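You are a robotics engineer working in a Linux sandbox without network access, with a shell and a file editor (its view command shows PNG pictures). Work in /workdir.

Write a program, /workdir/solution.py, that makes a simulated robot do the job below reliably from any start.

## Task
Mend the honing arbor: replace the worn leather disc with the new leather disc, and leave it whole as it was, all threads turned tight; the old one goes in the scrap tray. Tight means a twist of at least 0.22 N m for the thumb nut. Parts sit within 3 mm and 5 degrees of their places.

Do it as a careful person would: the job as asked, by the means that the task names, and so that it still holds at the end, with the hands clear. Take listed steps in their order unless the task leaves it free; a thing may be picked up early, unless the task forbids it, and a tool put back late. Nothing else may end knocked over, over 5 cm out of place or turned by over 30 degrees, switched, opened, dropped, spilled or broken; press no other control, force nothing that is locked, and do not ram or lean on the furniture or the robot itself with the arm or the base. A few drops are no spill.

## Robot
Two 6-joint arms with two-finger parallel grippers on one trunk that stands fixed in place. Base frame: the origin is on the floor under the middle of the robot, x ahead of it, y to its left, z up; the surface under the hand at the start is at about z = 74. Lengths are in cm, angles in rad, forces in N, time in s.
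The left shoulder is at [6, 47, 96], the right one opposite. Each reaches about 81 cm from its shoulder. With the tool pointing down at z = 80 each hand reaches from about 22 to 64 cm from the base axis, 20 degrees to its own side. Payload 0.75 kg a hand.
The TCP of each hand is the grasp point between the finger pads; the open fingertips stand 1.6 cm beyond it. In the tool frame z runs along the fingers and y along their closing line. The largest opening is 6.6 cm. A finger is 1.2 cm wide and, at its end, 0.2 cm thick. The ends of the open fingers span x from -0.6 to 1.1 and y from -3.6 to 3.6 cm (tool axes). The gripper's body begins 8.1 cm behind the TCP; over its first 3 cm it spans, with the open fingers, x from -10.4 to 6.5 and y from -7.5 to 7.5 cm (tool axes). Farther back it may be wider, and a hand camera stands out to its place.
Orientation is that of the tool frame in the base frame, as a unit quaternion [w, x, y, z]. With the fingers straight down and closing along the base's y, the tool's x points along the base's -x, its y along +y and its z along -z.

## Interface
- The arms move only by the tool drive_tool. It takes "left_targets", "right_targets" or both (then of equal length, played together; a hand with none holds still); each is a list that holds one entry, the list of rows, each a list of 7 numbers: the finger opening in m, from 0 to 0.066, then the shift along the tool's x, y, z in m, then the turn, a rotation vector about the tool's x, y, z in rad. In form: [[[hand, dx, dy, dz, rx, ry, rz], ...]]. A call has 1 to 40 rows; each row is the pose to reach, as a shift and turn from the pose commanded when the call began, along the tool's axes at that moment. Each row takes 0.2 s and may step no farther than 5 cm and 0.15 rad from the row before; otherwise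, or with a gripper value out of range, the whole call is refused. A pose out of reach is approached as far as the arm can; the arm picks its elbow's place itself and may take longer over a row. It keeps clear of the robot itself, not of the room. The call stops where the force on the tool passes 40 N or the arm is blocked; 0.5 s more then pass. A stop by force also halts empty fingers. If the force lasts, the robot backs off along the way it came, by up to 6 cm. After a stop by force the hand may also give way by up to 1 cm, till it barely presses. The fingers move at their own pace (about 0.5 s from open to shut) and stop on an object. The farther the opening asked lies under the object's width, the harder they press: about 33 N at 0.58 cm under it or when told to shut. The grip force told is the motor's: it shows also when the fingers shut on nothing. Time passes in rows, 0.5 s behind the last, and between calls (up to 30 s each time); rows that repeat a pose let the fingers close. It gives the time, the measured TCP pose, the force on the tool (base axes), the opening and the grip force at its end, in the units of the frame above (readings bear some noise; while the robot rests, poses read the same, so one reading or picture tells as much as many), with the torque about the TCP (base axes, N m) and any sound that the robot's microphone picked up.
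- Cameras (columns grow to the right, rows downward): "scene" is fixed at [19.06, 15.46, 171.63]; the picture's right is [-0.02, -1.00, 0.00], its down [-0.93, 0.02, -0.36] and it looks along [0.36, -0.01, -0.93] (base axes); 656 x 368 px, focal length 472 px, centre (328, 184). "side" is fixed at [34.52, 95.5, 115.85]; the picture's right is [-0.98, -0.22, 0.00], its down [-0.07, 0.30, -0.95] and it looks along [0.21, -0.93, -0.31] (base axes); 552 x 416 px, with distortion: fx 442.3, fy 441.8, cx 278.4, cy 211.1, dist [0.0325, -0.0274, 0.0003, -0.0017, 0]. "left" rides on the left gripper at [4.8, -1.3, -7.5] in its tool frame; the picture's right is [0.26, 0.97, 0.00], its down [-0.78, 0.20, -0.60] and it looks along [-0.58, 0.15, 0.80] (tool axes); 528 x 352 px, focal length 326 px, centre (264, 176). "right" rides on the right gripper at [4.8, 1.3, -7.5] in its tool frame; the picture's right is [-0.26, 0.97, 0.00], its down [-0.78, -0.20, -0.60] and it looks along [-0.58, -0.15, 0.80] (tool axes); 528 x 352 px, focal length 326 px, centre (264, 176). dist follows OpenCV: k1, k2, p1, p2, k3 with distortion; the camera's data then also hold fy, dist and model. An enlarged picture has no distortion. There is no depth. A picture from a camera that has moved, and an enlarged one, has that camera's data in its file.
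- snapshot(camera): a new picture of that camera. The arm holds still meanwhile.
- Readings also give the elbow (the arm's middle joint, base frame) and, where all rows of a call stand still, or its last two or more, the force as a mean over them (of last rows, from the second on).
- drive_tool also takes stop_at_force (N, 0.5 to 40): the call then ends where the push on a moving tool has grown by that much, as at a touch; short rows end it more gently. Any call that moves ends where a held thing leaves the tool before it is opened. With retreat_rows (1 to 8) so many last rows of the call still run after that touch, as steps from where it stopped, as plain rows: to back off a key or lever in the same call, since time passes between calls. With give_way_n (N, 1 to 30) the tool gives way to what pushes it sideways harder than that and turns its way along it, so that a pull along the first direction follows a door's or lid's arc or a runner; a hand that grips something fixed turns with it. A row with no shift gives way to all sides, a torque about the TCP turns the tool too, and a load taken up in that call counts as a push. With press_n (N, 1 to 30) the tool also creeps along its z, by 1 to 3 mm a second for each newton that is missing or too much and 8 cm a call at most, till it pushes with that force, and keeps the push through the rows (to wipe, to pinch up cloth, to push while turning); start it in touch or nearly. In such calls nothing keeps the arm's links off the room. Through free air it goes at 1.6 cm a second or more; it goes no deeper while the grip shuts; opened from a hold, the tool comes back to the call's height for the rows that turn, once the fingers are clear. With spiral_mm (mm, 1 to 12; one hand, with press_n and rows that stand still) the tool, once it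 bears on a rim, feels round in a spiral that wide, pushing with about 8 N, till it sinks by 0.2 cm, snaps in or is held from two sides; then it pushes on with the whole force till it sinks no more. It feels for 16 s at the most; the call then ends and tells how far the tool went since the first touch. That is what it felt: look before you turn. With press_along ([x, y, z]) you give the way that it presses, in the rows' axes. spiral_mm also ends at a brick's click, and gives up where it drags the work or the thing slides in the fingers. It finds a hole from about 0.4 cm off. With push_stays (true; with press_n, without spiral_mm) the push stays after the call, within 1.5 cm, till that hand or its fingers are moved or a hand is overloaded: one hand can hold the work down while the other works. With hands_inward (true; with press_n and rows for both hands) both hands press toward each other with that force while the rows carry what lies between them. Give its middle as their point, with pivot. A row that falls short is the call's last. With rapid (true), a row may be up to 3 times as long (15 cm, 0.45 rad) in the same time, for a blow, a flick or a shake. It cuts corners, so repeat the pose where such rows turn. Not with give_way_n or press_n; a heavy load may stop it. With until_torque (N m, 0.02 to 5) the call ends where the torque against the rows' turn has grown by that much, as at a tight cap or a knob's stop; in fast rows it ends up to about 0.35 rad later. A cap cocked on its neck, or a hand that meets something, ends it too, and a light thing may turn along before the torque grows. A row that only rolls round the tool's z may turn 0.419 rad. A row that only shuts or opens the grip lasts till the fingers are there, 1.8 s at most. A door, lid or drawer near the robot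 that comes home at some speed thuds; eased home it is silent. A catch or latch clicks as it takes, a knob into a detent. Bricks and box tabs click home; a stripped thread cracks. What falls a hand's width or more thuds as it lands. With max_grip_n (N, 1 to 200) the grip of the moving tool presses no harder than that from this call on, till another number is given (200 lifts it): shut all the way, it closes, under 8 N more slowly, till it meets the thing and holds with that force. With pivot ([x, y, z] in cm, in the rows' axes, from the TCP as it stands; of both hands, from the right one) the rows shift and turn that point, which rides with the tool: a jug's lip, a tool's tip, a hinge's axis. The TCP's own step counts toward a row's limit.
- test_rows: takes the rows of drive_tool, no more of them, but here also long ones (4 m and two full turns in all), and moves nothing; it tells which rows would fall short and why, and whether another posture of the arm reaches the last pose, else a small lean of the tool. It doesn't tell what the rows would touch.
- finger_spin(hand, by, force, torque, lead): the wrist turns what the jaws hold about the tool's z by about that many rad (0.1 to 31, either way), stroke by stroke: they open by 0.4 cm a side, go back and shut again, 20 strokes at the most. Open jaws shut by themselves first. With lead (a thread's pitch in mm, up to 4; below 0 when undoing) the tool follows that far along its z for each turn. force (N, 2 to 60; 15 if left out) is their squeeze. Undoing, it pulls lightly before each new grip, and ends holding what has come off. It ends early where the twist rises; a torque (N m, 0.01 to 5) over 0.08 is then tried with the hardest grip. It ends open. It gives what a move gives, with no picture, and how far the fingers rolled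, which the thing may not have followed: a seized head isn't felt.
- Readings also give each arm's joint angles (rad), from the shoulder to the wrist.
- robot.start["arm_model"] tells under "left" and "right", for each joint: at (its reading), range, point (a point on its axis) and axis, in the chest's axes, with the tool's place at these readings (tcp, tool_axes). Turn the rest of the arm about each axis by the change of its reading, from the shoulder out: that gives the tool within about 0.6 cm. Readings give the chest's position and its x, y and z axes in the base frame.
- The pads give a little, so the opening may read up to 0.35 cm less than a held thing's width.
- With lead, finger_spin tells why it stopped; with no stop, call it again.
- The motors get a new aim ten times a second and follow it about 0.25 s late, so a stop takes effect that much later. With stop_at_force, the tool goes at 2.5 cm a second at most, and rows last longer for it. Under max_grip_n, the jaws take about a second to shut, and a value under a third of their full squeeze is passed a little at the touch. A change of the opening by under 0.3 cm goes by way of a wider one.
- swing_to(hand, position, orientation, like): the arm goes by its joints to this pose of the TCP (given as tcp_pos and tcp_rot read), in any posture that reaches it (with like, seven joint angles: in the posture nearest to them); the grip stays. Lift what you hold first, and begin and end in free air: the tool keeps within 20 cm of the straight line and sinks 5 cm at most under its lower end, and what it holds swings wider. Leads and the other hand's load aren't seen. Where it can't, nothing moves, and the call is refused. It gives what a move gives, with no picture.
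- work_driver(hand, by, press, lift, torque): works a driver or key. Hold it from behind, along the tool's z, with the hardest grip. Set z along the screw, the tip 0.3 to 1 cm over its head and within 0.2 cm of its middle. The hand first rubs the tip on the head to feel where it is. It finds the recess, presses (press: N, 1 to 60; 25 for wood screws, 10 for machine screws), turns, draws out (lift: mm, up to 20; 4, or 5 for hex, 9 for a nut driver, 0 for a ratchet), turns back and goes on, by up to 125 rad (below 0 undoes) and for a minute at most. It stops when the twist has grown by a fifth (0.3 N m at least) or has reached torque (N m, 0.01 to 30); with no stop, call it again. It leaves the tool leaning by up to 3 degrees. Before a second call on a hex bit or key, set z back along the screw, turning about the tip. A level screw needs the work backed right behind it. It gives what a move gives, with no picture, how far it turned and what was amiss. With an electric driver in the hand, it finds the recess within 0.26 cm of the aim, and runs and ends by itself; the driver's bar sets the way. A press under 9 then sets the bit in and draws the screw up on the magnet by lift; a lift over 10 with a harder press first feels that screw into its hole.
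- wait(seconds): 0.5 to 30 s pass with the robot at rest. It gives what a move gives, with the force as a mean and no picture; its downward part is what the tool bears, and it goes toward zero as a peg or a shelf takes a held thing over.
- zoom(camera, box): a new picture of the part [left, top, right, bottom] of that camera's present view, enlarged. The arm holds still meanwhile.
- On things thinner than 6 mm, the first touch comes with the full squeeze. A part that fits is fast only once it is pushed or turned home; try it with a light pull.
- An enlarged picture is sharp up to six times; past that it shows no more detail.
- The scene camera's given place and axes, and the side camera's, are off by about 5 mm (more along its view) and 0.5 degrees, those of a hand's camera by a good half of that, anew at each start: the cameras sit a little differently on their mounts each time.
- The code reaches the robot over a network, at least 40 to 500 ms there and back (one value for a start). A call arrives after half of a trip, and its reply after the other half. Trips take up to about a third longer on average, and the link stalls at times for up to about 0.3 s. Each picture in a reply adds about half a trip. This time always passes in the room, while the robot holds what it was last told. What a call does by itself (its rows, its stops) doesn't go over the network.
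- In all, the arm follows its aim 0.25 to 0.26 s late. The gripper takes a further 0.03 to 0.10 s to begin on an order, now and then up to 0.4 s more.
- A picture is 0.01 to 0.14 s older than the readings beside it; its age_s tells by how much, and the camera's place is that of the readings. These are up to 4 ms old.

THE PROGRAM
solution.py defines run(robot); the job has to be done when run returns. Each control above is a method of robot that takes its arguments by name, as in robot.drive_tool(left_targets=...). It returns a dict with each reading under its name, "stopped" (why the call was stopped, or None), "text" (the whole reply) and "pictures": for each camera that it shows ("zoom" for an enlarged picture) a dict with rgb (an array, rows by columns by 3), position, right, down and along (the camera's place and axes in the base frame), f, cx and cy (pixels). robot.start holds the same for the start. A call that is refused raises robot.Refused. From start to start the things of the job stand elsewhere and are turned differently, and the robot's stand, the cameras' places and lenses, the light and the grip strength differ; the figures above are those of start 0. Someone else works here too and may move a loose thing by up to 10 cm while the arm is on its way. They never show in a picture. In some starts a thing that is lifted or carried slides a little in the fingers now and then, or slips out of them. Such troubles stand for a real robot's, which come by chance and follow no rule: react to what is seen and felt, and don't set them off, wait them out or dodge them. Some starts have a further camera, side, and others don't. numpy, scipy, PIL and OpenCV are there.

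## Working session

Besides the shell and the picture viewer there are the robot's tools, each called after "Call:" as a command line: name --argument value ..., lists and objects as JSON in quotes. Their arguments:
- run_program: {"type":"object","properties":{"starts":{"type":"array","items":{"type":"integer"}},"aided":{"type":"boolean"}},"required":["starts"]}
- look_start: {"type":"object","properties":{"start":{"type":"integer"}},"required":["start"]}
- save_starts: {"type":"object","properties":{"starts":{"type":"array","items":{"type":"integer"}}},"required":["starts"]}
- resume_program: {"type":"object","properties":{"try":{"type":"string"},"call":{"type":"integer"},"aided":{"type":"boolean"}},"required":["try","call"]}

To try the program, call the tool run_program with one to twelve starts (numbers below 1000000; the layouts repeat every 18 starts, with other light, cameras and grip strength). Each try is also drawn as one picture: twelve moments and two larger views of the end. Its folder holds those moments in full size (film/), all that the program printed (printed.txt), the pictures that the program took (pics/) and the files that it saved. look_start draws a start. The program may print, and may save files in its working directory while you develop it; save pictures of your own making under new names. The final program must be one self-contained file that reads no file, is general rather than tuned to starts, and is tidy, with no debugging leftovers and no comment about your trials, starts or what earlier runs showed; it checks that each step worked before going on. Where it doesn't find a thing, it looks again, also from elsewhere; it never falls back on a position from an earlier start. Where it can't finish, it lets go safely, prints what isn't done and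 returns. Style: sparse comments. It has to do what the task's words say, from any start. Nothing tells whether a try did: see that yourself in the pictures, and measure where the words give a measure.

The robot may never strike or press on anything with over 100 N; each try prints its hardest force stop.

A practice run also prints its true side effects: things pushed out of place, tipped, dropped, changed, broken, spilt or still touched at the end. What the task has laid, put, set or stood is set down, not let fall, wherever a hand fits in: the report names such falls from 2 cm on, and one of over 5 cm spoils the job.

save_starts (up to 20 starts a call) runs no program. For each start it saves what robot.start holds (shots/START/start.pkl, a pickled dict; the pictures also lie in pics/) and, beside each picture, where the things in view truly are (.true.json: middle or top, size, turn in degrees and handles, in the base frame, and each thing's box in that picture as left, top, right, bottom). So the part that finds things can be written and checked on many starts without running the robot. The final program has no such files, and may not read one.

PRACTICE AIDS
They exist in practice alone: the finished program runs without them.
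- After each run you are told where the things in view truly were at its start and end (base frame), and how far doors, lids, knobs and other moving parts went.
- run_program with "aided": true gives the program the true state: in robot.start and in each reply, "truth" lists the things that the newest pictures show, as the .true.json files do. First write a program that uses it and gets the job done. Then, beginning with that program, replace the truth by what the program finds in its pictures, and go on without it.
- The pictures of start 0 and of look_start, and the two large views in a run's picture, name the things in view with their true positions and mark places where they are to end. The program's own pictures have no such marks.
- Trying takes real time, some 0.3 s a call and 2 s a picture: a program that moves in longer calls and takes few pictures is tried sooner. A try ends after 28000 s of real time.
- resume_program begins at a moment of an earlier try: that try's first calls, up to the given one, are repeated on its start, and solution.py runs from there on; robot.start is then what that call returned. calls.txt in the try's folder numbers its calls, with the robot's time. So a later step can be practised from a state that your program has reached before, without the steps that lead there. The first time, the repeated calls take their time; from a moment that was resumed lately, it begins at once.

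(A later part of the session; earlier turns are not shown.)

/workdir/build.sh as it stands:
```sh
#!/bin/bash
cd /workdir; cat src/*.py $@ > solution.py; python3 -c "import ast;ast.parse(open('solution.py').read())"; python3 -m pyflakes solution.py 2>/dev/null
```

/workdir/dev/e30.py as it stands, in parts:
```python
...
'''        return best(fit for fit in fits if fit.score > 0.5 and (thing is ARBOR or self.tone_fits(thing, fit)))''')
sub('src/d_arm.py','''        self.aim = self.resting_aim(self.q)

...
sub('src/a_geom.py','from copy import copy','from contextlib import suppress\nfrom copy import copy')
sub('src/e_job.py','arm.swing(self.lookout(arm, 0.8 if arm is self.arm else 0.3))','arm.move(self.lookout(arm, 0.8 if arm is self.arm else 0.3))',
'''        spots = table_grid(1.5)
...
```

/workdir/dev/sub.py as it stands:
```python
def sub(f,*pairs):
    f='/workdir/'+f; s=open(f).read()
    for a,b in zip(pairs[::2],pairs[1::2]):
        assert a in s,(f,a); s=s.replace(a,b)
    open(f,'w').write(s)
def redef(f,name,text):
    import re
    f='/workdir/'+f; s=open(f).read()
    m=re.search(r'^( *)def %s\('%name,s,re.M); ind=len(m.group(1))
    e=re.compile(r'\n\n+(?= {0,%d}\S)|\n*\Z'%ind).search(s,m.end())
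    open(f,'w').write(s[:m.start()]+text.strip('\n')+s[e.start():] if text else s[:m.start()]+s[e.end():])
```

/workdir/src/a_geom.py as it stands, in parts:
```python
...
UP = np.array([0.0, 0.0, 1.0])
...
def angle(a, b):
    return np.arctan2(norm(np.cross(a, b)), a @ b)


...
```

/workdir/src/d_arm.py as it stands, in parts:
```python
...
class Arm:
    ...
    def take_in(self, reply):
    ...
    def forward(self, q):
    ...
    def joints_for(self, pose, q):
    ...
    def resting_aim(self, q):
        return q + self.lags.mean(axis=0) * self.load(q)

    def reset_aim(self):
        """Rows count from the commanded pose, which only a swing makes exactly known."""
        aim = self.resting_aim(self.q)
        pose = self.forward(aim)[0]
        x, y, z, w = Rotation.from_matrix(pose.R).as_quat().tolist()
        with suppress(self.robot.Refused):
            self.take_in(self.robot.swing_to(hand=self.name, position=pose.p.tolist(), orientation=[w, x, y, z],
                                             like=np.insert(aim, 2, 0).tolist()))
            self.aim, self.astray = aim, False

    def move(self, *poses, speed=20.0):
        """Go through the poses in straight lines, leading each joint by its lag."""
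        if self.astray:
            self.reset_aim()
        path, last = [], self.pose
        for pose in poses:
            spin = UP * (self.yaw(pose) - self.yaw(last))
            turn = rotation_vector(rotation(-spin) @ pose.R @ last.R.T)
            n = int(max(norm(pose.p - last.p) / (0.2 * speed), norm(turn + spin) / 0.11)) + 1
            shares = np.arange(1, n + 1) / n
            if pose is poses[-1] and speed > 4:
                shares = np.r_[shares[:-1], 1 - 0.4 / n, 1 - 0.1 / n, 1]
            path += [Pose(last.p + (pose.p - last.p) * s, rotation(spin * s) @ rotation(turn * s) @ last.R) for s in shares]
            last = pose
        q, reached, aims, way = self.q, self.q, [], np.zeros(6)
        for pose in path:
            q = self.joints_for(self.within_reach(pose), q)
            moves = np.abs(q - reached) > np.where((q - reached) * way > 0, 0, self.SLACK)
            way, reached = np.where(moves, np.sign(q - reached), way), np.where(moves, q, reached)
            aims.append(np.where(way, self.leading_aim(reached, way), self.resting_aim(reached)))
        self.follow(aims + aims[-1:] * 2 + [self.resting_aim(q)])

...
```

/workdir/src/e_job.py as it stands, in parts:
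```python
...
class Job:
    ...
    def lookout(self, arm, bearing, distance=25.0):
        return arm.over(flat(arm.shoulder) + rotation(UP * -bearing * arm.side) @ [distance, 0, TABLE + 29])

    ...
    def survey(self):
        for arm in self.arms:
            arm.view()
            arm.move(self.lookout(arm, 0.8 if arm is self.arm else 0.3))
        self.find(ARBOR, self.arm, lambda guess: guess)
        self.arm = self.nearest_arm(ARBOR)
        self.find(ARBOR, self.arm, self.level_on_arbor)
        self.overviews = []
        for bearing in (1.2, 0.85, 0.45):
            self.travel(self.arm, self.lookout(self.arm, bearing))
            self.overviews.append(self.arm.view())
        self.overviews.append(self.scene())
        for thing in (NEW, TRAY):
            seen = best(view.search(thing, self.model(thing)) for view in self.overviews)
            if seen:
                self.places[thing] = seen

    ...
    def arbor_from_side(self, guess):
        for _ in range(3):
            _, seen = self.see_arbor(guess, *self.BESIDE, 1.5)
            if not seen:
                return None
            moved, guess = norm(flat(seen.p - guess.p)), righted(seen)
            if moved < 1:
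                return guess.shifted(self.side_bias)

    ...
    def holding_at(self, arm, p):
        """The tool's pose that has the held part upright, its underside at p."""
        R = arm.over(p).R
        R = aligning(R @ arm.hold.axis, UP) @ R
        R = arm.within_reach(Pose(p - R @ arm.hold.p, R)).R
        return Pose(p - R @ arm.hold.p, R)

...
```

```bash
cd /workdir/dev && cat > e31.py <<'E'
from sub import *
redef('src/d_arm.py','reset_aim','''
    def swing(self, aim):
        """Rows count from the commanded pose, which only a swing makes exactly known."""
        pose = self.forward(aim)[0]
        x, y, z, w = Rotation.from_matrix(pose.R).as_quat().tolist()
        with suppress(self.robot.Refused):
            self.take_in(self.robot.swing_to(hand=self.name, position=pose.p.tolist(), orientation=[w, x, y, z],
                                             like=np.insert(aim, 2, 0).tolist()))
            self.aim, self.astray = aim, False
''')
sub('src/d_arm.py','self.reset_aim()','self.swing(self.resting_aim(self.q))')
sub('src/e_job.py','arm.move(self.lookout(arm, 0.8 if arm is self.arm else 0.3))','arm.swing(arm.joints_for(self.lookout(arm, 0.8 if arm is self.arm else 0.3), arm.q))',
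'''            for _ in range(3):
                lever, hold''','''            for _ in range(3):
                hover = self.holding_at(arm, top + UP * 0.6)
                if angle(hover.axis, arm.pose.axis) > 0.08:
                    arm.move(hover, speed=3)
                lever, hold''')
E
python3 e31.py; cd ..; ./build.sh dev/wrap.py
```

```text
(no output)
```

Call:
run_program --starts '[0,1,2,9]' --aided true

```text
start 0: the program ran to its end; ended at 505 s after 251 calls; force stops 0; side effects: none; picture: runs/012_start0/film.png
truly, at the start (base frame, cm): arbor foot middle [48.2, 21.4, 81.5], turned -91.0 degrees; reeded disc middle [48.2, 21.4, 80.1], turned -91.0 degrees; brass spacer middle [48.2, 21.4, 81.8], turned -91.0 degrees; leather disc middle [44.0, 42.8, 75.6], turned 67.0 degrees; felt disc middle [48.2, 21.4, 85.5], turned -91.0 degrees; flange middle [48.2, 21.4, 86.9], turned -91.0 degrees; thumb nut middle [48.2, 21.4, 88.4], turned -91.0 degrees; worn leather disc middle [48.2, 21.4, 83.6], turned -91.0 degrees; scrap tray top [49.1, -1.3, 74.4], turned -104.0 degrees; scrap tray middle [49.1, -1.3, 75.7], turned -104.0 degrees
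truly, at the end (base frame, cm): arbor foot middle [48.2, 21.4, 81.5], turned -91.0 degrees; reeded disc middle [48.3, 21.4, 80.1], turned -91.0 degrees; brass spacer middle [48.3, 21.4, 81.8], turned -91.0 degrees; leather disc middle [48.3, 21.4, 83.6], turned 41.0 degrees; felt disc middle [48.3, 21.5, 85.5], turned -93.0 degrees; flange middle [48.3, 21.4, 86.9], turned -121.0 degrees; thumb nut middle [48.2, 21.4, 88.4], turned -13.0 degrees; worn leather disc middle [49.3, -0.3, 75.4], turned -135.0 degrees; scrap tray top [49.1, -1.3, 74.4], turned -104.0 degrees; disc board middle [56.1, 45.5, 74.4], turned -83.0 degrees
real 1062 cpu 15 sim 505.0

start 1: the program ran to its end; ended at 901 s after 519 calls; force stops 0; side effects: hone nut is still touched; picture: runs/012_start1/film.png
truly, at the start (base frame, cm): arbor foot middle [43.4, 12.3, 81.5], turned -61.0 degrees; reeded disc middle [43.4, 12.3, 80.1], turned -61.0 degrees; brass spacer middle [43.4, 12.3, 81.8], turned -61.0 degrees; leather disc middle [54.0, 40.4, 75.9], turned -35.0 degrees; felt disc middle [43.4, 12.3, 85.5], turned -61.0 degrees; flange middle [43.4, 12.3, 86.9], turned -61.0 degrees; thumb nut middle [43.4, 12.3, 88.4], turned -61.0 degrees; worn leather disc middle [43.4, 12.3, 83.6], turned -61.0 degrees; scrap tray top [49.9, -13.3, 74.4], turned -95.0 degrees; scrap tray middle [49.9, -13.3, 75.7], turned -95.0 degrees
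truly, at the end (base frame, cm): arbor foot middle [43.4, 12.2, 81.5], turned -61.0 degrees; reeded disc middle [43.4, 12.2, 80.1], turned -61.0 degrees; brass spacer middle [43.4, 12.2, 81.8], turned -61.0 degrees; leather disc middle [43.4, 12.3, 83.6], turned -63.0 degrees; felt disc middle [43.4, 12.2, 85.5], turned -59.0 degrees; flange middle [43.4, 12.3, 86.9], turned -58.0 degrees; thumb nut middle [43.5, 12.3, 89.7], turned 81.0 degrees; worn leather disc middle [29.6, -4.7, 75.0], turned -83.0 degrees; scrap tray top [49.9, -13.3, 74.4], turned -95.0 degrees; scrap tray middle [49.9, -13.3, 75.7], turned -95.0 degrees; disc board middle [53.3, 38.4, 74.4], turned -87.0 degrees; arbor leaflet middle [81.7, 6.5, 87.3], turned -85.0 degrees
[342] Trouble: the thumb nut does not go over the spindle
[495] Trouble: the thumb nut does not go over the spindle
h[-1])
  File "solution.py", line 511, in drive
    reply = self.robot.drive_tool(**{self.name + "_targets": [rows]}, **options)
  File "solution.py", line 1134, in call
    if s.t > _LIMIT: raise SystemError('time limit')
                     ^^^^^^^^^^^^^^^^^^^^^^^^^^^^^^^
SystemError: time limit

real 2034 cpu 18 sim 901.4

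start 2: the program ran to its end; ended at 220 s after 114 calls; force stops 0; side effects: hone leather is still touched; picture: runs/012_start2/film.png
truly, at the start (base frame, cm): arbor foot middle [44.7, 21.6, 81.5], turned -89.0 degrees; reeded disc middle [44.7, 21.6, 80.1], turned -89.0 degrees; brass spacer middle [44.7, 21.6, 81.8], turned -89.0 degrees; leather disc middle [59.1, 15.9, 75.0], turned 6.0 degrees; felt disc middle [44.7, 21.6, 85.5], turned -89.0 degrees; flange middle [44.7, 21.6, 86.9], turned -89.0 degrees; thumb nut middle [44.7, 21.6, 88.4], turned -89.0 degrees; worn leather disc middle [44.7, 21.6, 83.6], turned -89.0 degrees; scrap tray top [55.1, -3.4, 74.4], turned -121.0 degrees; scrap tray middle [55.1, -3.4, 75.7], turned -121.0 degrees; disc board middle [59.9, 42.0, 74.4], turned -84.0 degrees
truly, at the end (base frame, cm): arbor foot middle [44.7, 21.6, 81.5], turned -89.0 degrees; reeded disc middle [44.7, 21.6, 80.1], turned -89.0 degrees; brass spacer middle [44.7, 21.6, 81.8], turned -89.0 degrees; leather disc middle [59.0, 15.9, 77.7], turned 6.0 degrees; felt disc middle [29.3, 20.4, 74.9], turned -105.0 degrees; flange middle [39.6, 35.1, 74.5], turned -75.0 degrees; thumb nut middle [34.0, 12.9, 74.9], turned 41.0 degrees; worn leather disc middle [35.4, 2.5, 75.0], turned -112.0 degrees; scrap tray top [55.1, -3.4, 74.4], turned -121.0 degrees; scrap tray middle [55.1, -3.4, 75.7], turned -121.0 degrees; arbor leaflet middle [84.7, 16.4, 87.3], turned -94.0 degrees; disc board middle [59.9, 42.0, 74.4], turned -84.0 degrees
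[113] Trouble: there is no free place for the new leather disc
[113] Trouble: there is no free place for the new leather disc
[113] Trouble: there is no free place for the new leather disc
[113] Trouble: there is no free place for the new leather disc
[113] Not done: put on the new leather disc; put on the felt disc; put on the flange; put on the thumb nut; tighten 
[113] Trouble: there is no free place for the new leather disc
[113] Trouble: there is no free place for the new leather disc
[113] Trouble: there is no free place for the new leather disc
[113] Trouble: there is no free place for the new leather disc
real 459 cpu 12 sim 219.9

start 9: the program ran to its end; ended at 226 s after 116 calls; force stops 0; side effects: none; picture: runs/012_start9/film.png
truly, at the start (base frame, cm): arbor foot middle [47.4, 4.5, 81.5], turned -60.0 degrees; reeded disc middle [47.4, 4.5, 80.1], turned -60.0 degrees; brass spacer middle [47.4, 4.5, 81.8], turned -60.0 degrees; leather disc middle [47.5, 35.6, 75.9], turned 117.0 degrees; felt disc middle [47.4, 4.5, 85.5], turned -60.0 degrees; flange middle [47.4, 4.5, 86.9], turned -60.0 degrees; thumb nut middle [47.4, 4.5, 88.4], turned -60.0 degrees; worn leather disc middle [47.4, 4.5, 83.6], turned -60.0 degrees; scrap tray top [54.4, -18.7, 74.4], turned -83.0 degrees; disc board middle [56.5, 31.0, 74.4], turned -90.0 degrees
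truly, at the end (base frame, cm): arbor foot middle [47.0, 4.5, 81.5], turned -63.0 degrees; reeded disc middle [47.0, 4.5, 80.1], turned -63.0 degrees; brass spacer middle [47.0, 4.5, 81.8], turned -63.0 degrees; leather disc middle [47.5, 35.6, 75.9], turned 117.0 degrees; felt disc middle [35.1, 19.9, 74.9], turned -61.0 degrees; flange middle [32.3, 6.4, 74.5], turned -77.0 degrees; thumb nut middle [34.0, -1.2, 74.9], turned 86.0 degrees; worn leather disc middle [29.4, 13.7, 75.0], turned -75.0 degrees; scrap tray top [54.4, -18.7, 74.4], turned -83.0 degrees; orange t-shirt middle [54.1, 57.7, 78.3], its own corners (two of the hem, then the upper outer ends) [[55.0, 48.3, 74.4], [52.4, 58.7, 74.2], [66.9, 49.7, 75.1], [47.5, 51.2, 74.1]], the middle of its top edge [57.4, 68.7, 74.4], 12% lying open; disc board middle [56.5, 31.0, 74.4], turned -90.0 degrees; scrap tray middle [54.4, -18.7, 75.7], turned -83.0 degrees
[105] Trouble: there is no free place for the worn leather disc
[106] Trouble: there is no free place for the worn leather disc
[107] Trouble: there is no free place for the worn leather disc
[108] Trouble: there is no free place for the worn leather disc
[108] Not done: take off the worn leather disc; put on the new leather disc; put on the felt disc; put on the flange
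real 457 cpu 12 sim 225.4
```

View /workdir/runs/012_start0/film.png

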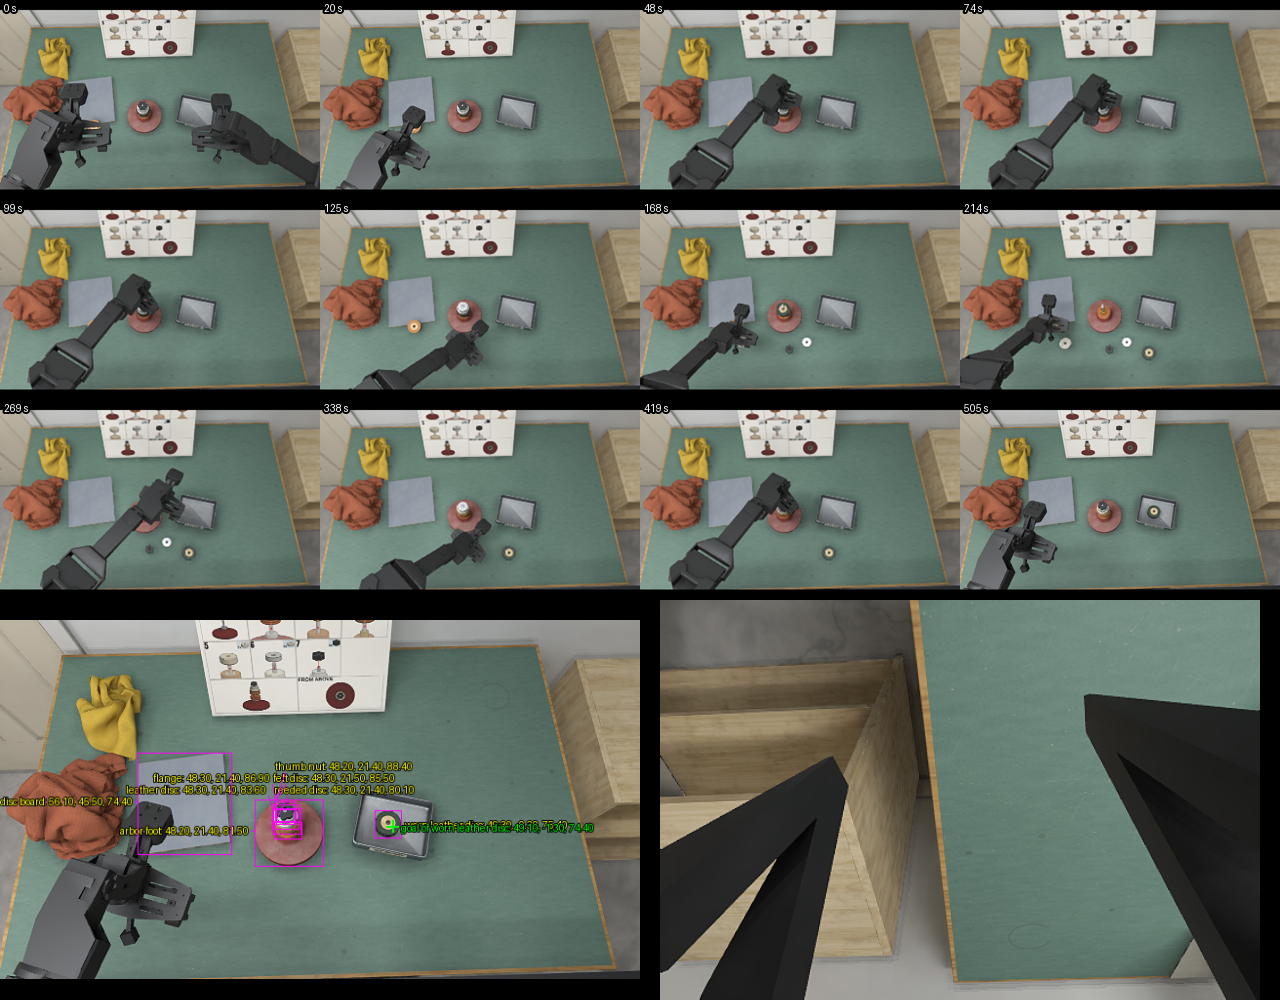

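```bash
cd /workdir; grep -v -e move -e nudge -e trim runs/012_start0/notes.txt | cut -c1-190 | awk -F'[][ ]' '$2>=128' | grep -v -e "locate felt" -e "locate flange"
```

```text
[128 260s] hover [0.04 -0.05 0.66] [0.3 -0.01 2.18] tilt [-0.5 0.6] s 0.98 | true [48.2, 21.4, 90.5] y-92 t1 [48.3, 21.4, 81.5] y-91 t0
[129 262s] dip [0.01 0.05 -0.44]
[130 265s] seat [0.11 0.02 -0.05]
[131 266s] grip 6.600 6.570
[133 269s] locate arbor [48.29 21.79 73.99] tilt [0.3 -0.8] s 0.99 mid [48.38 21.59 88.88] | true [48.3, 21.4, 81.5] y-91 t0
[133 269s] == put_on flange
[133 269s] == pick_up left flange
[133 269s] grasp [0. 0.]
[135 273s] grasp [0. 0.5]
[137 278s] grasp [0. 0.]
[139 283s] grasp [0. 0.]
[142 286s] search flange [36.52 12.42 73.81] tilt [-0.4 -0.1] s 0.95 mid [36.52 12.42 74.36] | true [36.5, 12.2, 74.5] y-109 t0
[142 286s] grasp [0. 0.]
[144 288s] grasp [0. -0.5]
[146 293s] grasp [0. 0.5]
[151 304s] grip 0.000 3.690
[155 310s] locate arbor [48.26 21.79 74.05] tilt [0.1 -0.9] s 0.98 mid [48.3 21.56 88.95] | true [48.3, 21.4, 81.5] y-91 t0
[155 310s] == thread_on
[162 321s] hover [0.11 -0.04 0.57] [0.38 0.01 1.66] tilt [0.1 -0.7] s 0.93 | true [48.2, 21.3, 90.2] y-121 t1 [48.3, 21.4, 81.5] y-91 t0
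[163 324s] dip [0.14 0.02 -0.46]
[164 326s] seat [0.27 -0. -0.18]
[165 328s] grip 6.600 6.590
[167 330s] locate arbor [48.33 21.79 73.93] tilt [0.3 -0.8] s 0.94 mid [48.4 21.59 88.83] | true [48.3, 21.4, 81.5] y-91 t0
[167 330s] == put_on thumb nut
[167 330s] == pick_up left thumb nut
[167 330s] grasp [0. 0.]
[169 334s] locate thumb nut [33.47 19.9 74.27] tilt [1.1 0.1] s 0.99 mid [33.49 19.9 75.17] | true [33.6, 19.5, 74.9] y49 t0
[171 338s] locate thumb nut [33.58 19.82 74.16] tilt [0.5 0.2] s 0.98 mid [33.59 19.83 75.06] | true [33.6, 19.5, 74.9] y49 t0
[172 340s] grip 0.000 3.260
[174 342s] locate thumb nut [33.69 19.73 77.12] tilt [0.5 0. ] s 0.94 mid [33.7 19.73 78.02] | true [33.7, 19.4, 77.9] y49 t0
[176 345s] locate thumb nut [44.35 14.65 90.86] tilt [0.5 0. ] s 0.97 mid [44.35 14.65 91.76] | true [44.4, 14.4, 91.7] y62 t1
[176 345s] locate arbor [48.29 21.82 73.95] tilt [0.3 -0.9] s 0.93 mid [48.38 21.59 88.85] | true [48.3, 21.4, 81.5] y-91 t0
[176 345s] == thread_on
[180 353s] locate thumb nut [48.29 21.56 89.49] tilt [-0.1 -0.3] s 0.93 mid [48.29 21.56 90.39] | true [48.3, 21.4, 90.3] y62 t0
[180 353s] hover [0.05 -0.06 0.63] [0.09 -0.04 2.42] tilt [-0.5 0.3] s 0.93 | true [48.3, 21.4, 90.3] y62 t0 [48.3, 21.4, 81.5] y-91 t0
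[181 355s] dip [-0.03 0.07 -0.35]
[181 355s] seat [-0.03 0.07 0.15]
[182 357s] grip 6.600 6.580
[184 360s] locate arbor [48.3 21.81 73.9 ] tilt [0.2 -0.8] s 0.78 mid [48.36 21.6 88.8 ] | true [48.3, 21.4, 81.5] y-91 t0
[184 360s] locate thumb nut None | true [48.2, 21.4, 89.3] y62 t0
[184 360s] locate thumb nut [48.44 21.69 88.13] tilt [0.1 -0.5] s 0.58 mid [48.44 21.68 89.03] | true [48.2, 21.4, 89.3] y62 t0
[184 360s] locate thumb nut [48.29 21.64 88.31] tilt [0.2 -1.5] s 0.87 mid [48.29 21.61 89.21] | true [48.2, 21.4, 89.3] y62 t0
[184 360s] == tighten
[186 362s] locate arbor [48.19 21.71 73.95] tilt [0.5 -0.1] s 0.72 mid [48.31 21.67 88.85] | true [48.3, 21.4, 81.5] y-91 t0
[189 368s] grip 0.000 3.290
[190 370s] stroke 2.903 [-0.24 0.05 0.03] 3.290 [0.11 -0.14 0. ] | true [48.3, 21.4, 89.2] y-107 t0 [48.3, 21.4, 81.5] y-91 t0
[193 378s] grip 0.000 3.290
[194 382s] stroke 8.686 [-0.15 0.1 0.01] 3.280 [0.04 -0.13 -0.32] | true [48.3, 21.4, 89.1] y-77 t0 [48.3, 21.4, 81.5] y-91 t0
[196 387s] grip 0.000 3.290
[197 391s] stroke 14.472 [-0.26 0.03 0. ] 3.280 [0.02 -0.1 -0.3 ] | true [48.3, 21.4, 89.0] y-48 t0 [48.3, 21.4, 81.5] y-91 t0
[199 397s] grip 0.000 3.280
[200 401s] stroke 20.260 [-0.09 0.08 0.02] 3.300 [-0.01 -0.09 -0.34] | true [48.3, 21.4, 88.8] y-18 t0 [48.3, 21.4, 81.5] y-91 t0
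[203 408s] grip 0.000 3.320
[204 412s] stroke 26.051 [-0.11 0.24 0.03] 3.300 [-0.03 -0.1 -0.49] | true [48.3, 21.4, 88.7] y11 t0 [48.3, 21.4, 81.5] y-91 t0
[207 419s] grip 0.000 3.270
[208 423s] stroke 31.833 [-0.22 0. 0.04] 3.290 [-0.1 -0.09 -0.7 ] | true [48.2, 21.4, 88.5] y41 t0 [48.2, 21.4, 81.5] y-91 t0
[210 429s] grip 0.000 3.290
[211 437s] stroke 37.620 [-0.34 -0.04 0.03] 3.280 [-0.04 -0.1 -0.76] | true [48.2, 21.4, 88.4] y70 t0 [48.2, 21.4, 81.5] y-91 t0
[213 443s] grip 0.000 3.300
[214 446s] STOP drive_tool stopped in row 9 (left hand): the torque grew by the amount asked; the commanded pose is now the measured one
[214 446s] stroke 38.784 [-0.14 -0.13 -0.17] 3.270 [0.01 -0.1 -0.65] | true [48.2, 21.4, 88.4] y5 t0 [48.2, 21.4, 81.5] y-91 t0
[216 449s] grip 0.000 3.320
[217 450s] final -0.030 0.003 [0.15 -0.29 0.17] 3.320 | true [48.2, 21.4, 88.4] y4 t0 [48.2, 21.4, 81.5] y-91 t0
[218 451s] final -0.060 0.031 [0.33 0.11 0.21] 3.320 | true [48.2, 21.4, 88.4] y2 t0 [48.2, 21.4, 81.5] y-91 t0
[219 452s] final -0.090 0.056 [-0.02 -0.32 0.24] 3.320 | true [48.2, 21.4, 88.4] y1 t0 [48.2, 21.4, 81.5] y-91 t0
[220 453s] final -0.120 0.082 [-0.11 0.18 0.26] 3.320 | true [48.2, 21.4, 88.4] y-1 t0 [48.2, 21.4, 81.5] y-91 t0
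[221 454s] final -0.150 0.117 [0.24 -0.36 0.29] 3.320 | true [48.2, 21.4, 88.4] y-3 t0 [48.2, 21.4, 81.5] y-91 t0
[222 454s] final -0.180 0.138 [-0.23 0.3 0.35] 3.320 | true [48.2, 21.4, 88.4] y-4 t0 [48.2, 21.4, 81.5] y-91 t0
[223 455s] final -0.210 0.162 [-0.05 0.17 0.39] 3.320 | true [48.2, 21.4, 88.4] y-5 t0 [48.2, 21.4, 81.5] y-91 t0
[224 456s] final -0.240 0.197 [-0.16 -0.11 0.45] 3.320 | true [48.2, 21.4, 88.4] y-7 t0 [48.2, 21.4, 81.5] y-91 t0
[225 457s] final -0.270 0.220 [-0.12 0.37 0.48] 3.320 | true [48.2, 21.4, 88.4] y-8 t0 [48.2, 21.4, 81.5] y-91 t0
[226 458s] final -0.300 0.250 [0. -0.28 0.48] 3.320 | true [48.2, 21.4, 88.4] y-10 t0 [48.2, 21.4, 81.5] y-91 t0
[227 459s] final -0.330 0.281 [0.15 0.21 0.52] 3.320 | true [48.2, 21.4, 88.4] y-12 t0 [48.2, 21.4, 81.5] y-91 t0
[228 460s] final -0.360 0.307 [0.01 -0.34 0.49] 3.320 | true [48.2, 21.4, 88.4] y-13 t0 [48.2, 21.4, 81.5] y-91 t0
[229 462s] grip 6.600 6.580
[231 464s] locate arbor [48.28 21.8 73.95] tilt [0.3 -0.8] s 0.93 mid [48.35 21.59 88.85] | true [48.2, 21.4, 81.5] y-91 t0
[231 464s] locate thumb nut [48.28 21.58 87.5 ] tilt [-0.6 -1.2] s 0.93 mid [48.28 21.56 88.4 ] | true [48.2, 21.4, 88.4] y-13 t0
[231 464s] locate thumb nut [48.24 21.55 87.56] tilt [-0.6 -1.2] s 0.96 mid [48.23 21.53 88.46] | true [48.2, 21.4, 88.4] y-13 t0
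[231 464s] locate thumb nut None | true [48.2, 21.4, 88.4] y-13 t0
[231 464s] == scrap
[231 464s] == withdraw left
[232 468s] == pick_up right worn leather disc
[232 468s] grasp [0.22 0. ]
[234 473s] locate worn leather disc [31.18 4.48 74.2 ] tilt [-4.2 -1.5] s 1.00 mid [31.1 4.45 75.2 ] | true [31.7, 3.2, 75.0] y-120 t0
[234 473s] skew [3.06 3.28 -0. ] mount [-0.08 -0.01 0.48] 1.0
[234 473s] grasp [0.22 0. ]
[236 476s] locate worn leather disc [30.6 4.55 74.16] tilt [-0.1 0.1] s 1.00 mid [30.6 4.55 75.16] | true [31.7, 3.2, 75.0] y-120 t0
[238 479s] locate worn leather disc [30.97 4.46 74.18] tilt [-0.1 -0.1] s 0.98 mid [30.97 4.46 75.18] | true [31.7, 3.2, 75.0] y-120 t0
[239 481s] grip 0.000 5.500
[241 483s] locate worn leather disc [30.62 4.47 76.5 ] tilt [0.1 0.2] s 0.98 mid [30.62 4.48 77.5 ] | true [31.3, 3.3, 77.3] y-119 t0
[243 486s] locate worn leather disc [30.24 2.07 96.79] tilt [8.1 9. ] s 1.00 mid [30.38 2.23 97.77] | true [30.7, 1.2, 97.8] y-134 t12
[243 486s] locate scrap tray [48.71 0.75 73.56] tilt [0.3 -0.7] s 0.80 mid [48.72 0.73 75.31] | true [49.1, -1.3, 75.7] y-104 t0
[245 490s] locate worn leather disc [48.7 0.55 81.17] tilt [0.3 -0. ] s 1.00 mid [48.71 0.55 82.17] | true [49.0, -0.5, 82.0] y-134 t1
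[245 490s] locate scrap tray None | true [49.1, -1.3, 75.7] y-104 t0
[245 490s] == set_down right
[247 495s] grip 6.600 6.590
[249 498s] locate worn leather disc [48.73 0.92 74.51] tilt [-0.4 0.3] s 1.00 mid [48.72 0.93 75.51] | true [49.3, -0.3, 75.4] y-135 t0
[249 498s] == withdraw left
[250 500s] == withdraw right
```

```bash
cd /workdir && grep -n "== put_on thumb" runs/012_start1/notes.txt | head -1; L=$(grep -n "== put_on thumb" runs/012_start1/notes.txt | head -1 | cut -d: -f1); tail -n +$L runs/012_start1/notes.txt | cut -c1-175 | head -48; echo; grep -e hover -e dip -e seat runs/012_start1/notes.txt | cut -c1-150 | head -12
```

```text
250:[184 359s] == put_on thumb nut
[184 359s] == put_on thumb nut
[184 359s] == pick_up left thumb nut
[184 359s] grasp [0. 0.]
[185 363s] move l [30.7 6.9 81.7] err [-0.12 -0.05 0.05] lean 1
[186 363s] locate thumb nut [31.73 4.86 74.43] tilt [0.4 1.1] s 1.00 mid [31.74 4.87 75.33] | true [31.4, 3.9, 74.9] y70 t0
[187 367s] move l [31.9 4.7 76.7] err [-0.15 0.12 -0.06] lean 0
[188 369s] nudge [0. -4.3 -8.6] got [-0.8 -0.3 -0.3 0.1 -4.1] lags [-41. -5. -4. 5. 0. 7.]
[188 369s] trim [-0.07 0.05 -0.04]
[189 369s] locate thumb nut [31.96 4.74 74.3 ] tilt [0.5 1. ] s 0.95 mid [31.97 4.75 75.2 ] | true [31.4, 3.9, 74.9] y70 t0
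[190 371s] grip 0.000 3.290
[191 373s] move l [31.8 4.7 79.7] err [-0.13 0.21 -0.5 ] lean 1
[192 373s] locate thumb nut [31.68 4.97 76.85] tilt [1. 0.] s 0.96 mid [31.7 4.97 77.75] | true [31.1, 4.1, 77.4] y69 t1
[193 377s] move l [38.6 6.7 93.6] err [-0.21 0.01 -0.08] lean 0
[194 377s] locate thumb nut [38.38 6.71 91.18] tilt [0.5 0.4] s 0.97 mid [38.39 6.72 92.08] | true [37.8, 5.9, 91.8] y85 t1
[194 377s] locate arbor [44.19 12.93 74.1 ] tilt [0.2 -0.8] s 0.92 mid [44.23 12.72 89. ] | true [43.4, 12.3, 81.5] y-61 t0
[194 377s] == thread_on
[195 381s] move l [43.9 12.8 92. ] err [-0.27 0.26 -0.21] lean 1
[196 383s] nudge [0. -0.5 -20.8] got [0. 1.1 -5.4 0. -19.9] lags [-41. -5. -4. 5. -1. 7.]
[197 384s] nudge [0. -0.2 5.2] got [0.2 -0.7 0.2 3.1 3.5] lags [-41. -5. -4. 5. -1. 8.]
[198 386s] nudge [0. -3.6 1.7] got [-0.2 -0.3 -0.2 -4.3 2. ] lags [-41. -5. -4. 5. -1. 7.]
[198 386s] trim [0.02 0.02 0.03]
[199 386s] locate thumb nut [43.91 12.84 89.51] tilt [-0.4 0.2] s 0.96 mid [43.91 12.85 90.41] | true [43.5, 12.1, 90.1] y84 t1
[199 386s] hover [0.06 -0.03 0.53] [0.04 -0.05 2.38] tilt [0.3 0.9] s 0.96 | true [43.5, 12.1, 90.1] y84 t1 [43.4, 12.3, 81.5] y-61 t0
[200 388s] nudge [22.3 0. 0. ] got [-0.3 5.5 -1.4 -0.9 -4.7] lags [-41. -5. -4. 5. -1. 7.]
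[200 388s] dip [0.16 -0.08 0.29]
[201 390s] nudge [25.4 0. 0. ] got [0. 3.6 -6.5 -0. 6.8] lags [-41. -5. -4. 5. -1. 7.]
[201 390s] dip [0.17 -0.09 0.3 ]
[202 392s] nudge [-11.8 -0. -0. ] got [-1. -11.5 6.9 2.4 -5. ] lags [-41. -5. -4. 5. -1. 7.]
[203 394s] nudge [0. -2.7 -0.6] got [-0.9 0.2 0.1 -7.3 -0. ] lags [-41. -5. -1. 5. -1. 7.]
[204 395s] nudge [0. 6.8 -0.8] got [0.3 -0.4 -0.7 5.1 -0.4] lags [-41. -5. -1. 6. -1. 7.]
[205 397s] nudge [4.1 0. 0. ] got [0.1 1.5 -0.5 5.1 0.7] lags [-41. -3. -1. 6. -1. 7.]
[206 399s] nudge [0. -4.4 -0. ] got [0.6 0.3 -1. -4.8 0.9] lags [-41. -3. -1. 6. -1. 7.]
[206 399s] trim [-0.01 -0.03 0.16]
[207 399s] locate thumb nut [44.05 12.81 89.64] tilt [-0.6 0.3] s 0.97 mid [44.04 12.82 90.54] | true [43.7, 12.1, 90.2] y84 t1
[207 399s] hover [0.2 -0.07 0.66] [0.04 -0.05 2.38] tilt [0.2 0.8] s 0.97 | true [43.7, 12.1, 90.2] y84 t1 [43.4, 12.3, 81.5] y-61 t0
[208 401s] nudge [24.8 0. 0. ] got [-0.1 9.3 -3.6 -0. 2.2] lags [-41. -3. -1. 6. -1. 7.]
[208 401s] dip [0.2 -0.06 0.29]
[209 403s] nudge [25.4 0. 0. ] got [0. 1. -1.7 -0. -0.1] lags [-41. -3. -1. 6. -1. 7.]
[209 403s] dip [0.23 -0.09 0.29]
[210 405s] nudge [-11.8 -0. -0. ] got [-0.7 -8.7 0.6 3.7 -3.6] lags [-43. -3. -1. 6. -1. 7.]
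[211 407s] nudge [4.5 -5.3 13.2] got [0.5 0.2 0.7 -3.8 17.6] lags [-43. -1. -2. 6. -1. 5.]
[212 408s] nudge [4. -2.6 -5. ] got [0.4 9.2 -0.9 -1.8 -0. ] lags [-43. -4. -2. 6. -4. 5.]
[213 410s] nudge [-4.7 -1.8 -4. ] got [0.3 -1.4 -0. -2.9 -5.3] lags [-45. -4. -2. 6. -3. 5.]
[213 410s] trim [0.01 -0. -0.16]
[214 410s] locate thumb nut [43.99 13. 89.31] tilt [0.6 -1.6] s 0.99 mid [43.99 12.98 90.21] | true [43.6, 12.3, 89.9] y84 t2
[214 410s] hover [0.12 0.13 0.34] [0.07 -0.04 2.38] tilt [-1.1 0.6] s 0.99 | true [43.6, 12.3, 89.9] y84 t2 [43.4, 12.3, 81.5] y-61 t0
[215 412s] nudge [18.5 0. 0. ] got [0.1 12.7 -1.4 4.3 4.2] lags [-45. -4. -2. 6. -3. 5.]
[215 412s] dip [-0.05 0.16 -0.27]

[118 244s] hover [0.05 -0.02 0.45] [0.17 -0. 2.06] tilt [-0.4 0.6] s 1.00 | true [43.4, 12.3, 90.3] y-65 t1 [43.4, 12.3, 81.5] y-61 t0
[119 246s] dip [-0.03 -0.03 -0.34]
[120 250s] seat [-0.01 -0.06 -0.02]
[135 277s] hover [0.05 -0.04 0.51] [0.1 -0.02 2.17] tilt [-0.6 0.9] s 0.98 | true [43.4, 12.2, 90.3] y-61 t1 [43.4, 12.3, 81.5] y-61 t0
[136 279s] dip [0.01 0.04 -0.4 ]
[137 282s] seat [0.07 -0. 0.06]
[172 340s] hover [-0.17 -0.03 0.73] [0.36 -0.02 1.64] tilt [-0.7 2. ] s 0.99 | true [43.0, 12.3, 90.3] y-60 t11 [43.4, 12.3, 81.5] y-61 t0
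[178 348s] hover [0.08 -0.02 0.56] [0.35 -0. 1.67] tilt [-0.4 0.5] s 1.00 | true [43.3, 12.2, 90.0] y-59 t2 [43.4, 12.3, 81.5] y-61 t0
[179 351s] dip [0.12 0.05 -0.14]
[180 353s] dip [0.12 0.07 -0.57]
[181 355s] seat [0.18 0.02 -0.01]
[199 386s] hover [0.06 -0.03 0.53] [0.04 -0.05 2.38] tilt [0.3 0.9] s 0.96 | true [43.5, 12.1, 90.1] y84 t1 [43.4, 12.3, 81.5] y-61 t0
```

```bash
cd /workdir && grep -e hover -e dip -e "locate arbor" runs/012_start1/notes.txt | awk -F'[][ ]' '$2>=194 && $2<400' | sed -e 's/\[[-0-9. ]*\] tilt \[[-0-9. ]*\] s [0-9.]* | true/true/' -e 's/ y[-0-9]* t[0-9]* \[43.4.*//' | cut -c1-100 | paste - - - | cut -c1-200 | head -30; grep "locate arbor" runs/012_start1/notes.txt | cut -c1-150 | head -18
```

```text
[194 377s] locate arbor [44.19 12.93 74.1 ] tilt [0.2 -0.8] s 0.92 mid [44.23 12.72 89. ] | true [43	[199 386s] hover [0.06 -0.03 0.53] true [43.5, 12.1, 90.1]	[200 388s] dip [0.16 -0.08 0.29]
[201 390s] dip [0.17 -0.09 0.3 ]	[207 399s] hover [0.2 -0.07 0.66] true [43.7, 12.1, 90.2]	[208 401s] dip [0.2 -0.06 0.29]
[209 403s] dip [0.23 -0.09 0.29]	[214 410s] hover [0.12 0.13 0.34] true [43.6, 12.3, 89.9]	[215 412s] dip [-0.05 0.16 -0.27]
[216 414s] dip [-0.04 0.16 -0.27]	[222 422s] hover [0. 0.05 0.37] true [43.4, 12.2, 89.9]	[223 425s] dip [0.03 0.03 0.26]
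[224 427s] dip [-0.03 0.1 -0.26]	[229 434s] hover [-0.14 -0.01 0.49] true [43.3, 12.2, 90.1]	[230 436s] dip [-0.05 -0.08 0.33]
[231 438s] dip [-0.04 -0.08 0.33]	[234 442s] hover [-0.03 -0.19 0.43] true [43.4, 12.0, 90.0]	[235 444s] dip [-0.03 -0.19 0.3 ]
[236 446s] dip [-0.01 -0.19 0.31]	[245 459s] hover [0.16 -0.17 0.45] true [43.6, 12.0, 90.0]	[246 462s] dip [0.12 -0.17 0.31]
[247 464s] dip [0.22 -0.26 0.23]	[253 472s] hover [0.29 0.03 0.49] true [43.8, 12.2, 90.1]	[255 474s] hover [0.38 -0.06 0.49] true [43.8, 12.1, 90.1]
[256 477s] dip [0.34 -0.09 0.28]	[257 479s] dip [0.37 -0.11 0.27]	[267 493s] hover [0.33 0.12 0.58] true [43.8, 12.2, 90.1]
[268 496s] dip [0.24 0.17 0.33]	[269 498s] dip [0.29 0.14 0.31]	[274 505s] hover [0.14 0.29 0.59] true [43.6, 12.4, 90.1]
[275 507s] dip [0.16 0.25 0.34]	[276 509s] dip [0.19 0.22 0.33]	[285 522s] hover [-0.04 0.29 0.52] true [43.4, 12.4, 90.0]
[286 525s] dip [-0.09 0.19 -0.27]	[287 526s] dip [-0.08 0.19 -0.27]	[290 530s] hover [-0.12 0.06 0.6 ] true [43.3, 12.2, 90.2]
[297 540s] hover [-0.2 0.14 0.64] true [43.2, 12.3, 90.2]	[298 543s] dip [-0.17 0.09 0.3 ]	[299 545s] dip [-0.06 0.13 -0.23]
[303 550s] hover [-0.28 -0.06 0.43] true [43.1, 12.1, 90.0]	[304 552s] dip [-0.36 -0.04 0.31]	[305 554s] dip [-0.33 -0.06 0.31]
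[314 567s] hover [-0.24 -0.23 0.59] true [43.2, 11.9, 90.1]	[315 570s] dip [-0.15 -0.24 0.28]	[316 572s] dip [-0.14 -0.25 0.3 ]
[320 577s] hover [-0.05 -0.34 0.6 ] true [43.4, 11.8, 90.2]	[321 580s] dip [-0.03 -0.31 0.3 ]	[322 582s] dip [-0.02 -0.32 0.31]
[331 595s] hover [0.13 -0.34 0.4 ] true [43.6, 11.8, 90.0]	[332 597s] dip [0.13 -0.36 0.31]	[333 599s] dip [0.13 -0.36 0.32]
[339 608s] hover [0.3 -0.25 0.37] true [43.8, 11.9, 89.9]	[340 610s] dip [0.36 -0.24 0.33]	[341 612s] dip [0.36 -0.24 0.33]
[344 617s] locate arbor [44.21 12.99 73.95] tilt [0.2 -0.8] s 0.77 mid [44.27 12.77 88.85] | true [4	[348 624s] hover [0.05 -0.03 0.57] true [43.5, 12.2, 90.0]	[349 626s] dip [-0.07 0.08 -0.06]
[350 628s] dip [-0.05 0.09 -0.06]	[354 634s] hover [0.23 -0.06 0.66] true [43.7, 12.2, 90.0]	[355 636s] dip [0.28 -0.03 0.5 ]
[356 639s] dip [0.31 -0.04 0.5 ]	[365 652s] hover [0.14 0.13 0.5 ] true [43.6, 12.3, 89.9]	[366 654s] dip [0.12 0.14 0.49]
[367 656s] dip [0.17 0.09 0.49]	[374 666s] hover [-0.03 0.1 0.67] true [43.4, 12.3, 90.0]	[375 669s] dip [-0.08 0.06 -0.06]
[376 671s] dip [-0.07 0.07 -0.06]	[379 674s] hover [-0.09 -0.06 0.58] true [43.4, 12.1, 89.9]	[380 677s] dip [-0.08 -0.07 0.48]
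[381 679s] dip [-0.05 -0.09 0.49]	[385 684s] hover [-0.05 -0.22 0.51] true [43.4, 12.0, 89.9]	[386 686s] dip [-0.04 -0.22 0.49]
[387 688s] dip [-0.02 -0.23 0.49]	[394 698s] hover [0.14 -0.2 0.49] true [43.6, 12.0, 89.9]	[395 701s] dip [0.16 -0.21 0.5 ]
[396 703s] dip [0.17 -0.22 0.51]		
[7 8s] locate arbor [43.53 14.19 73.45] tilt [-0.3 -3.5] s 0.99 mid [43.44 13.28 88.32] | true [43.4, 12.3, 81.5] y-61 t0
[9 11s] locate arbor [43.62 12.89 73.93] tilt [-0.1 -0.2] s 0.97 mid [43.59 12.85 88.83] | true [43.4, 12.3, 81.5] y-61 t0
[18 32s] locate arbor [44.31 12.9 74.02] tilt [-0.2 -0.7] s 0.92 mid [44.25 12.73 88.92] | true [43.4, 12.3, 81.5] y-61 t0
[20 35s] locate arbor [43.82 12.98 74.04] tilt [0.2 -0.3] s 0.89 mid [43.88 12.91 88.94] | true [43.4, 12.3, 81.5] y-61 t0
[57 128s] locate arbor [44.28 12.92 74.02] tilt [-0.1 -0.7] s 0.95 mid [44.24 12.74 88.92] | true [43.4, 12.3, 81.5] y-61 t0
[59 132s] locate arbor [43.85 12.96 73.97] tilt [0.2 -0.2] s 0.89 mid [43.89 12.91 88.87] | true [43.4, 12.3, 81.5] y-61 t0
[71 154s] locate arbor [44.25 12.92 74.07] tilt [-0. -0.7] s 0.98 mid [44.25 12.75 88.97] | true [43.4, 12.3, 81.5] y-61 t0
[73 157s] locate arbor [43.86 12.96 73.99] tilt [0.2 -0.1] s 0.94 mid [43.9 12.93 88.89] | true [43.4, 12.3, 81.5] y-61 t0
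[85 182s] locate arbor [44.27 12.89 73.91] tilt [0. -0.2] s 0.91 mid [44.28 12.83 88.81] | true [43.4, 12.3, 81.5] y-61 t0
[87 184s] locate arbor [43.82 12.96 73.89] tilt [0.2 -0. ] s 0.85 mid [43.87 12.96 88.79] | true [43.4, 12.3, 81.5] y-61 t0
[115 238s] locate arbor [44.3 12.95 73.91] tilt [0.2 -0.7] s 0.87 mid [44.35 12.76 88.81] | true [43.4, 12.3, 81.5] y-61 t0
[123 254s] locate arbor [44.27 12.93 73.98] tilt [-0.1 -0.4] s 0.94 mid [44.23 12.83 88.88] | true [43.4, 12.3, 81.5] y-61 t0
[132 271s] locate arbor [44.22 12.97 73.99] tilt [0.2 -0.8] s 0.95 mid [44.27 12.77 88.89] | true [43.4, 12.3, 81.5] y-61 t0
[140 286s] locate arbor [44.2 12.9 74.09] tilt [-0.1 -0.6] s 0.98 mid [44.18 12.73 88.99] | true [43.4, 12.3, 81.5] y-61 t0
[162 322s] locate arbor [44.25 12.93 74.04] tilt [-0.2 -0.7] s 0.92 mid [44.21 12.74 88.94] | true [43.4, 12.3, 81.5] y-61 t0
[184 359s] locate arbor [44.18 12.88 74.14] tilt [0.1 -0.7] s 0.93 mid [44.2 12.69 89.04] | true [43.4, 12.3, 81.5] y-61 t0
[194 377s] locate arbor [44.19 12.93 74.1 ] tilt [0.2 -0.8] s 0.92 mid [44.23 12.72 89. ] | true [43.4, 12.3, 81.5] y-61 t0
[344 617s] locate arbor [44.21 12.99 73.95] tilt [0.2 -0.8] s 0.77 mid [44.27 12.77 88.85] | true [43.4, 12.3, 81.5] y-61 t0
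```

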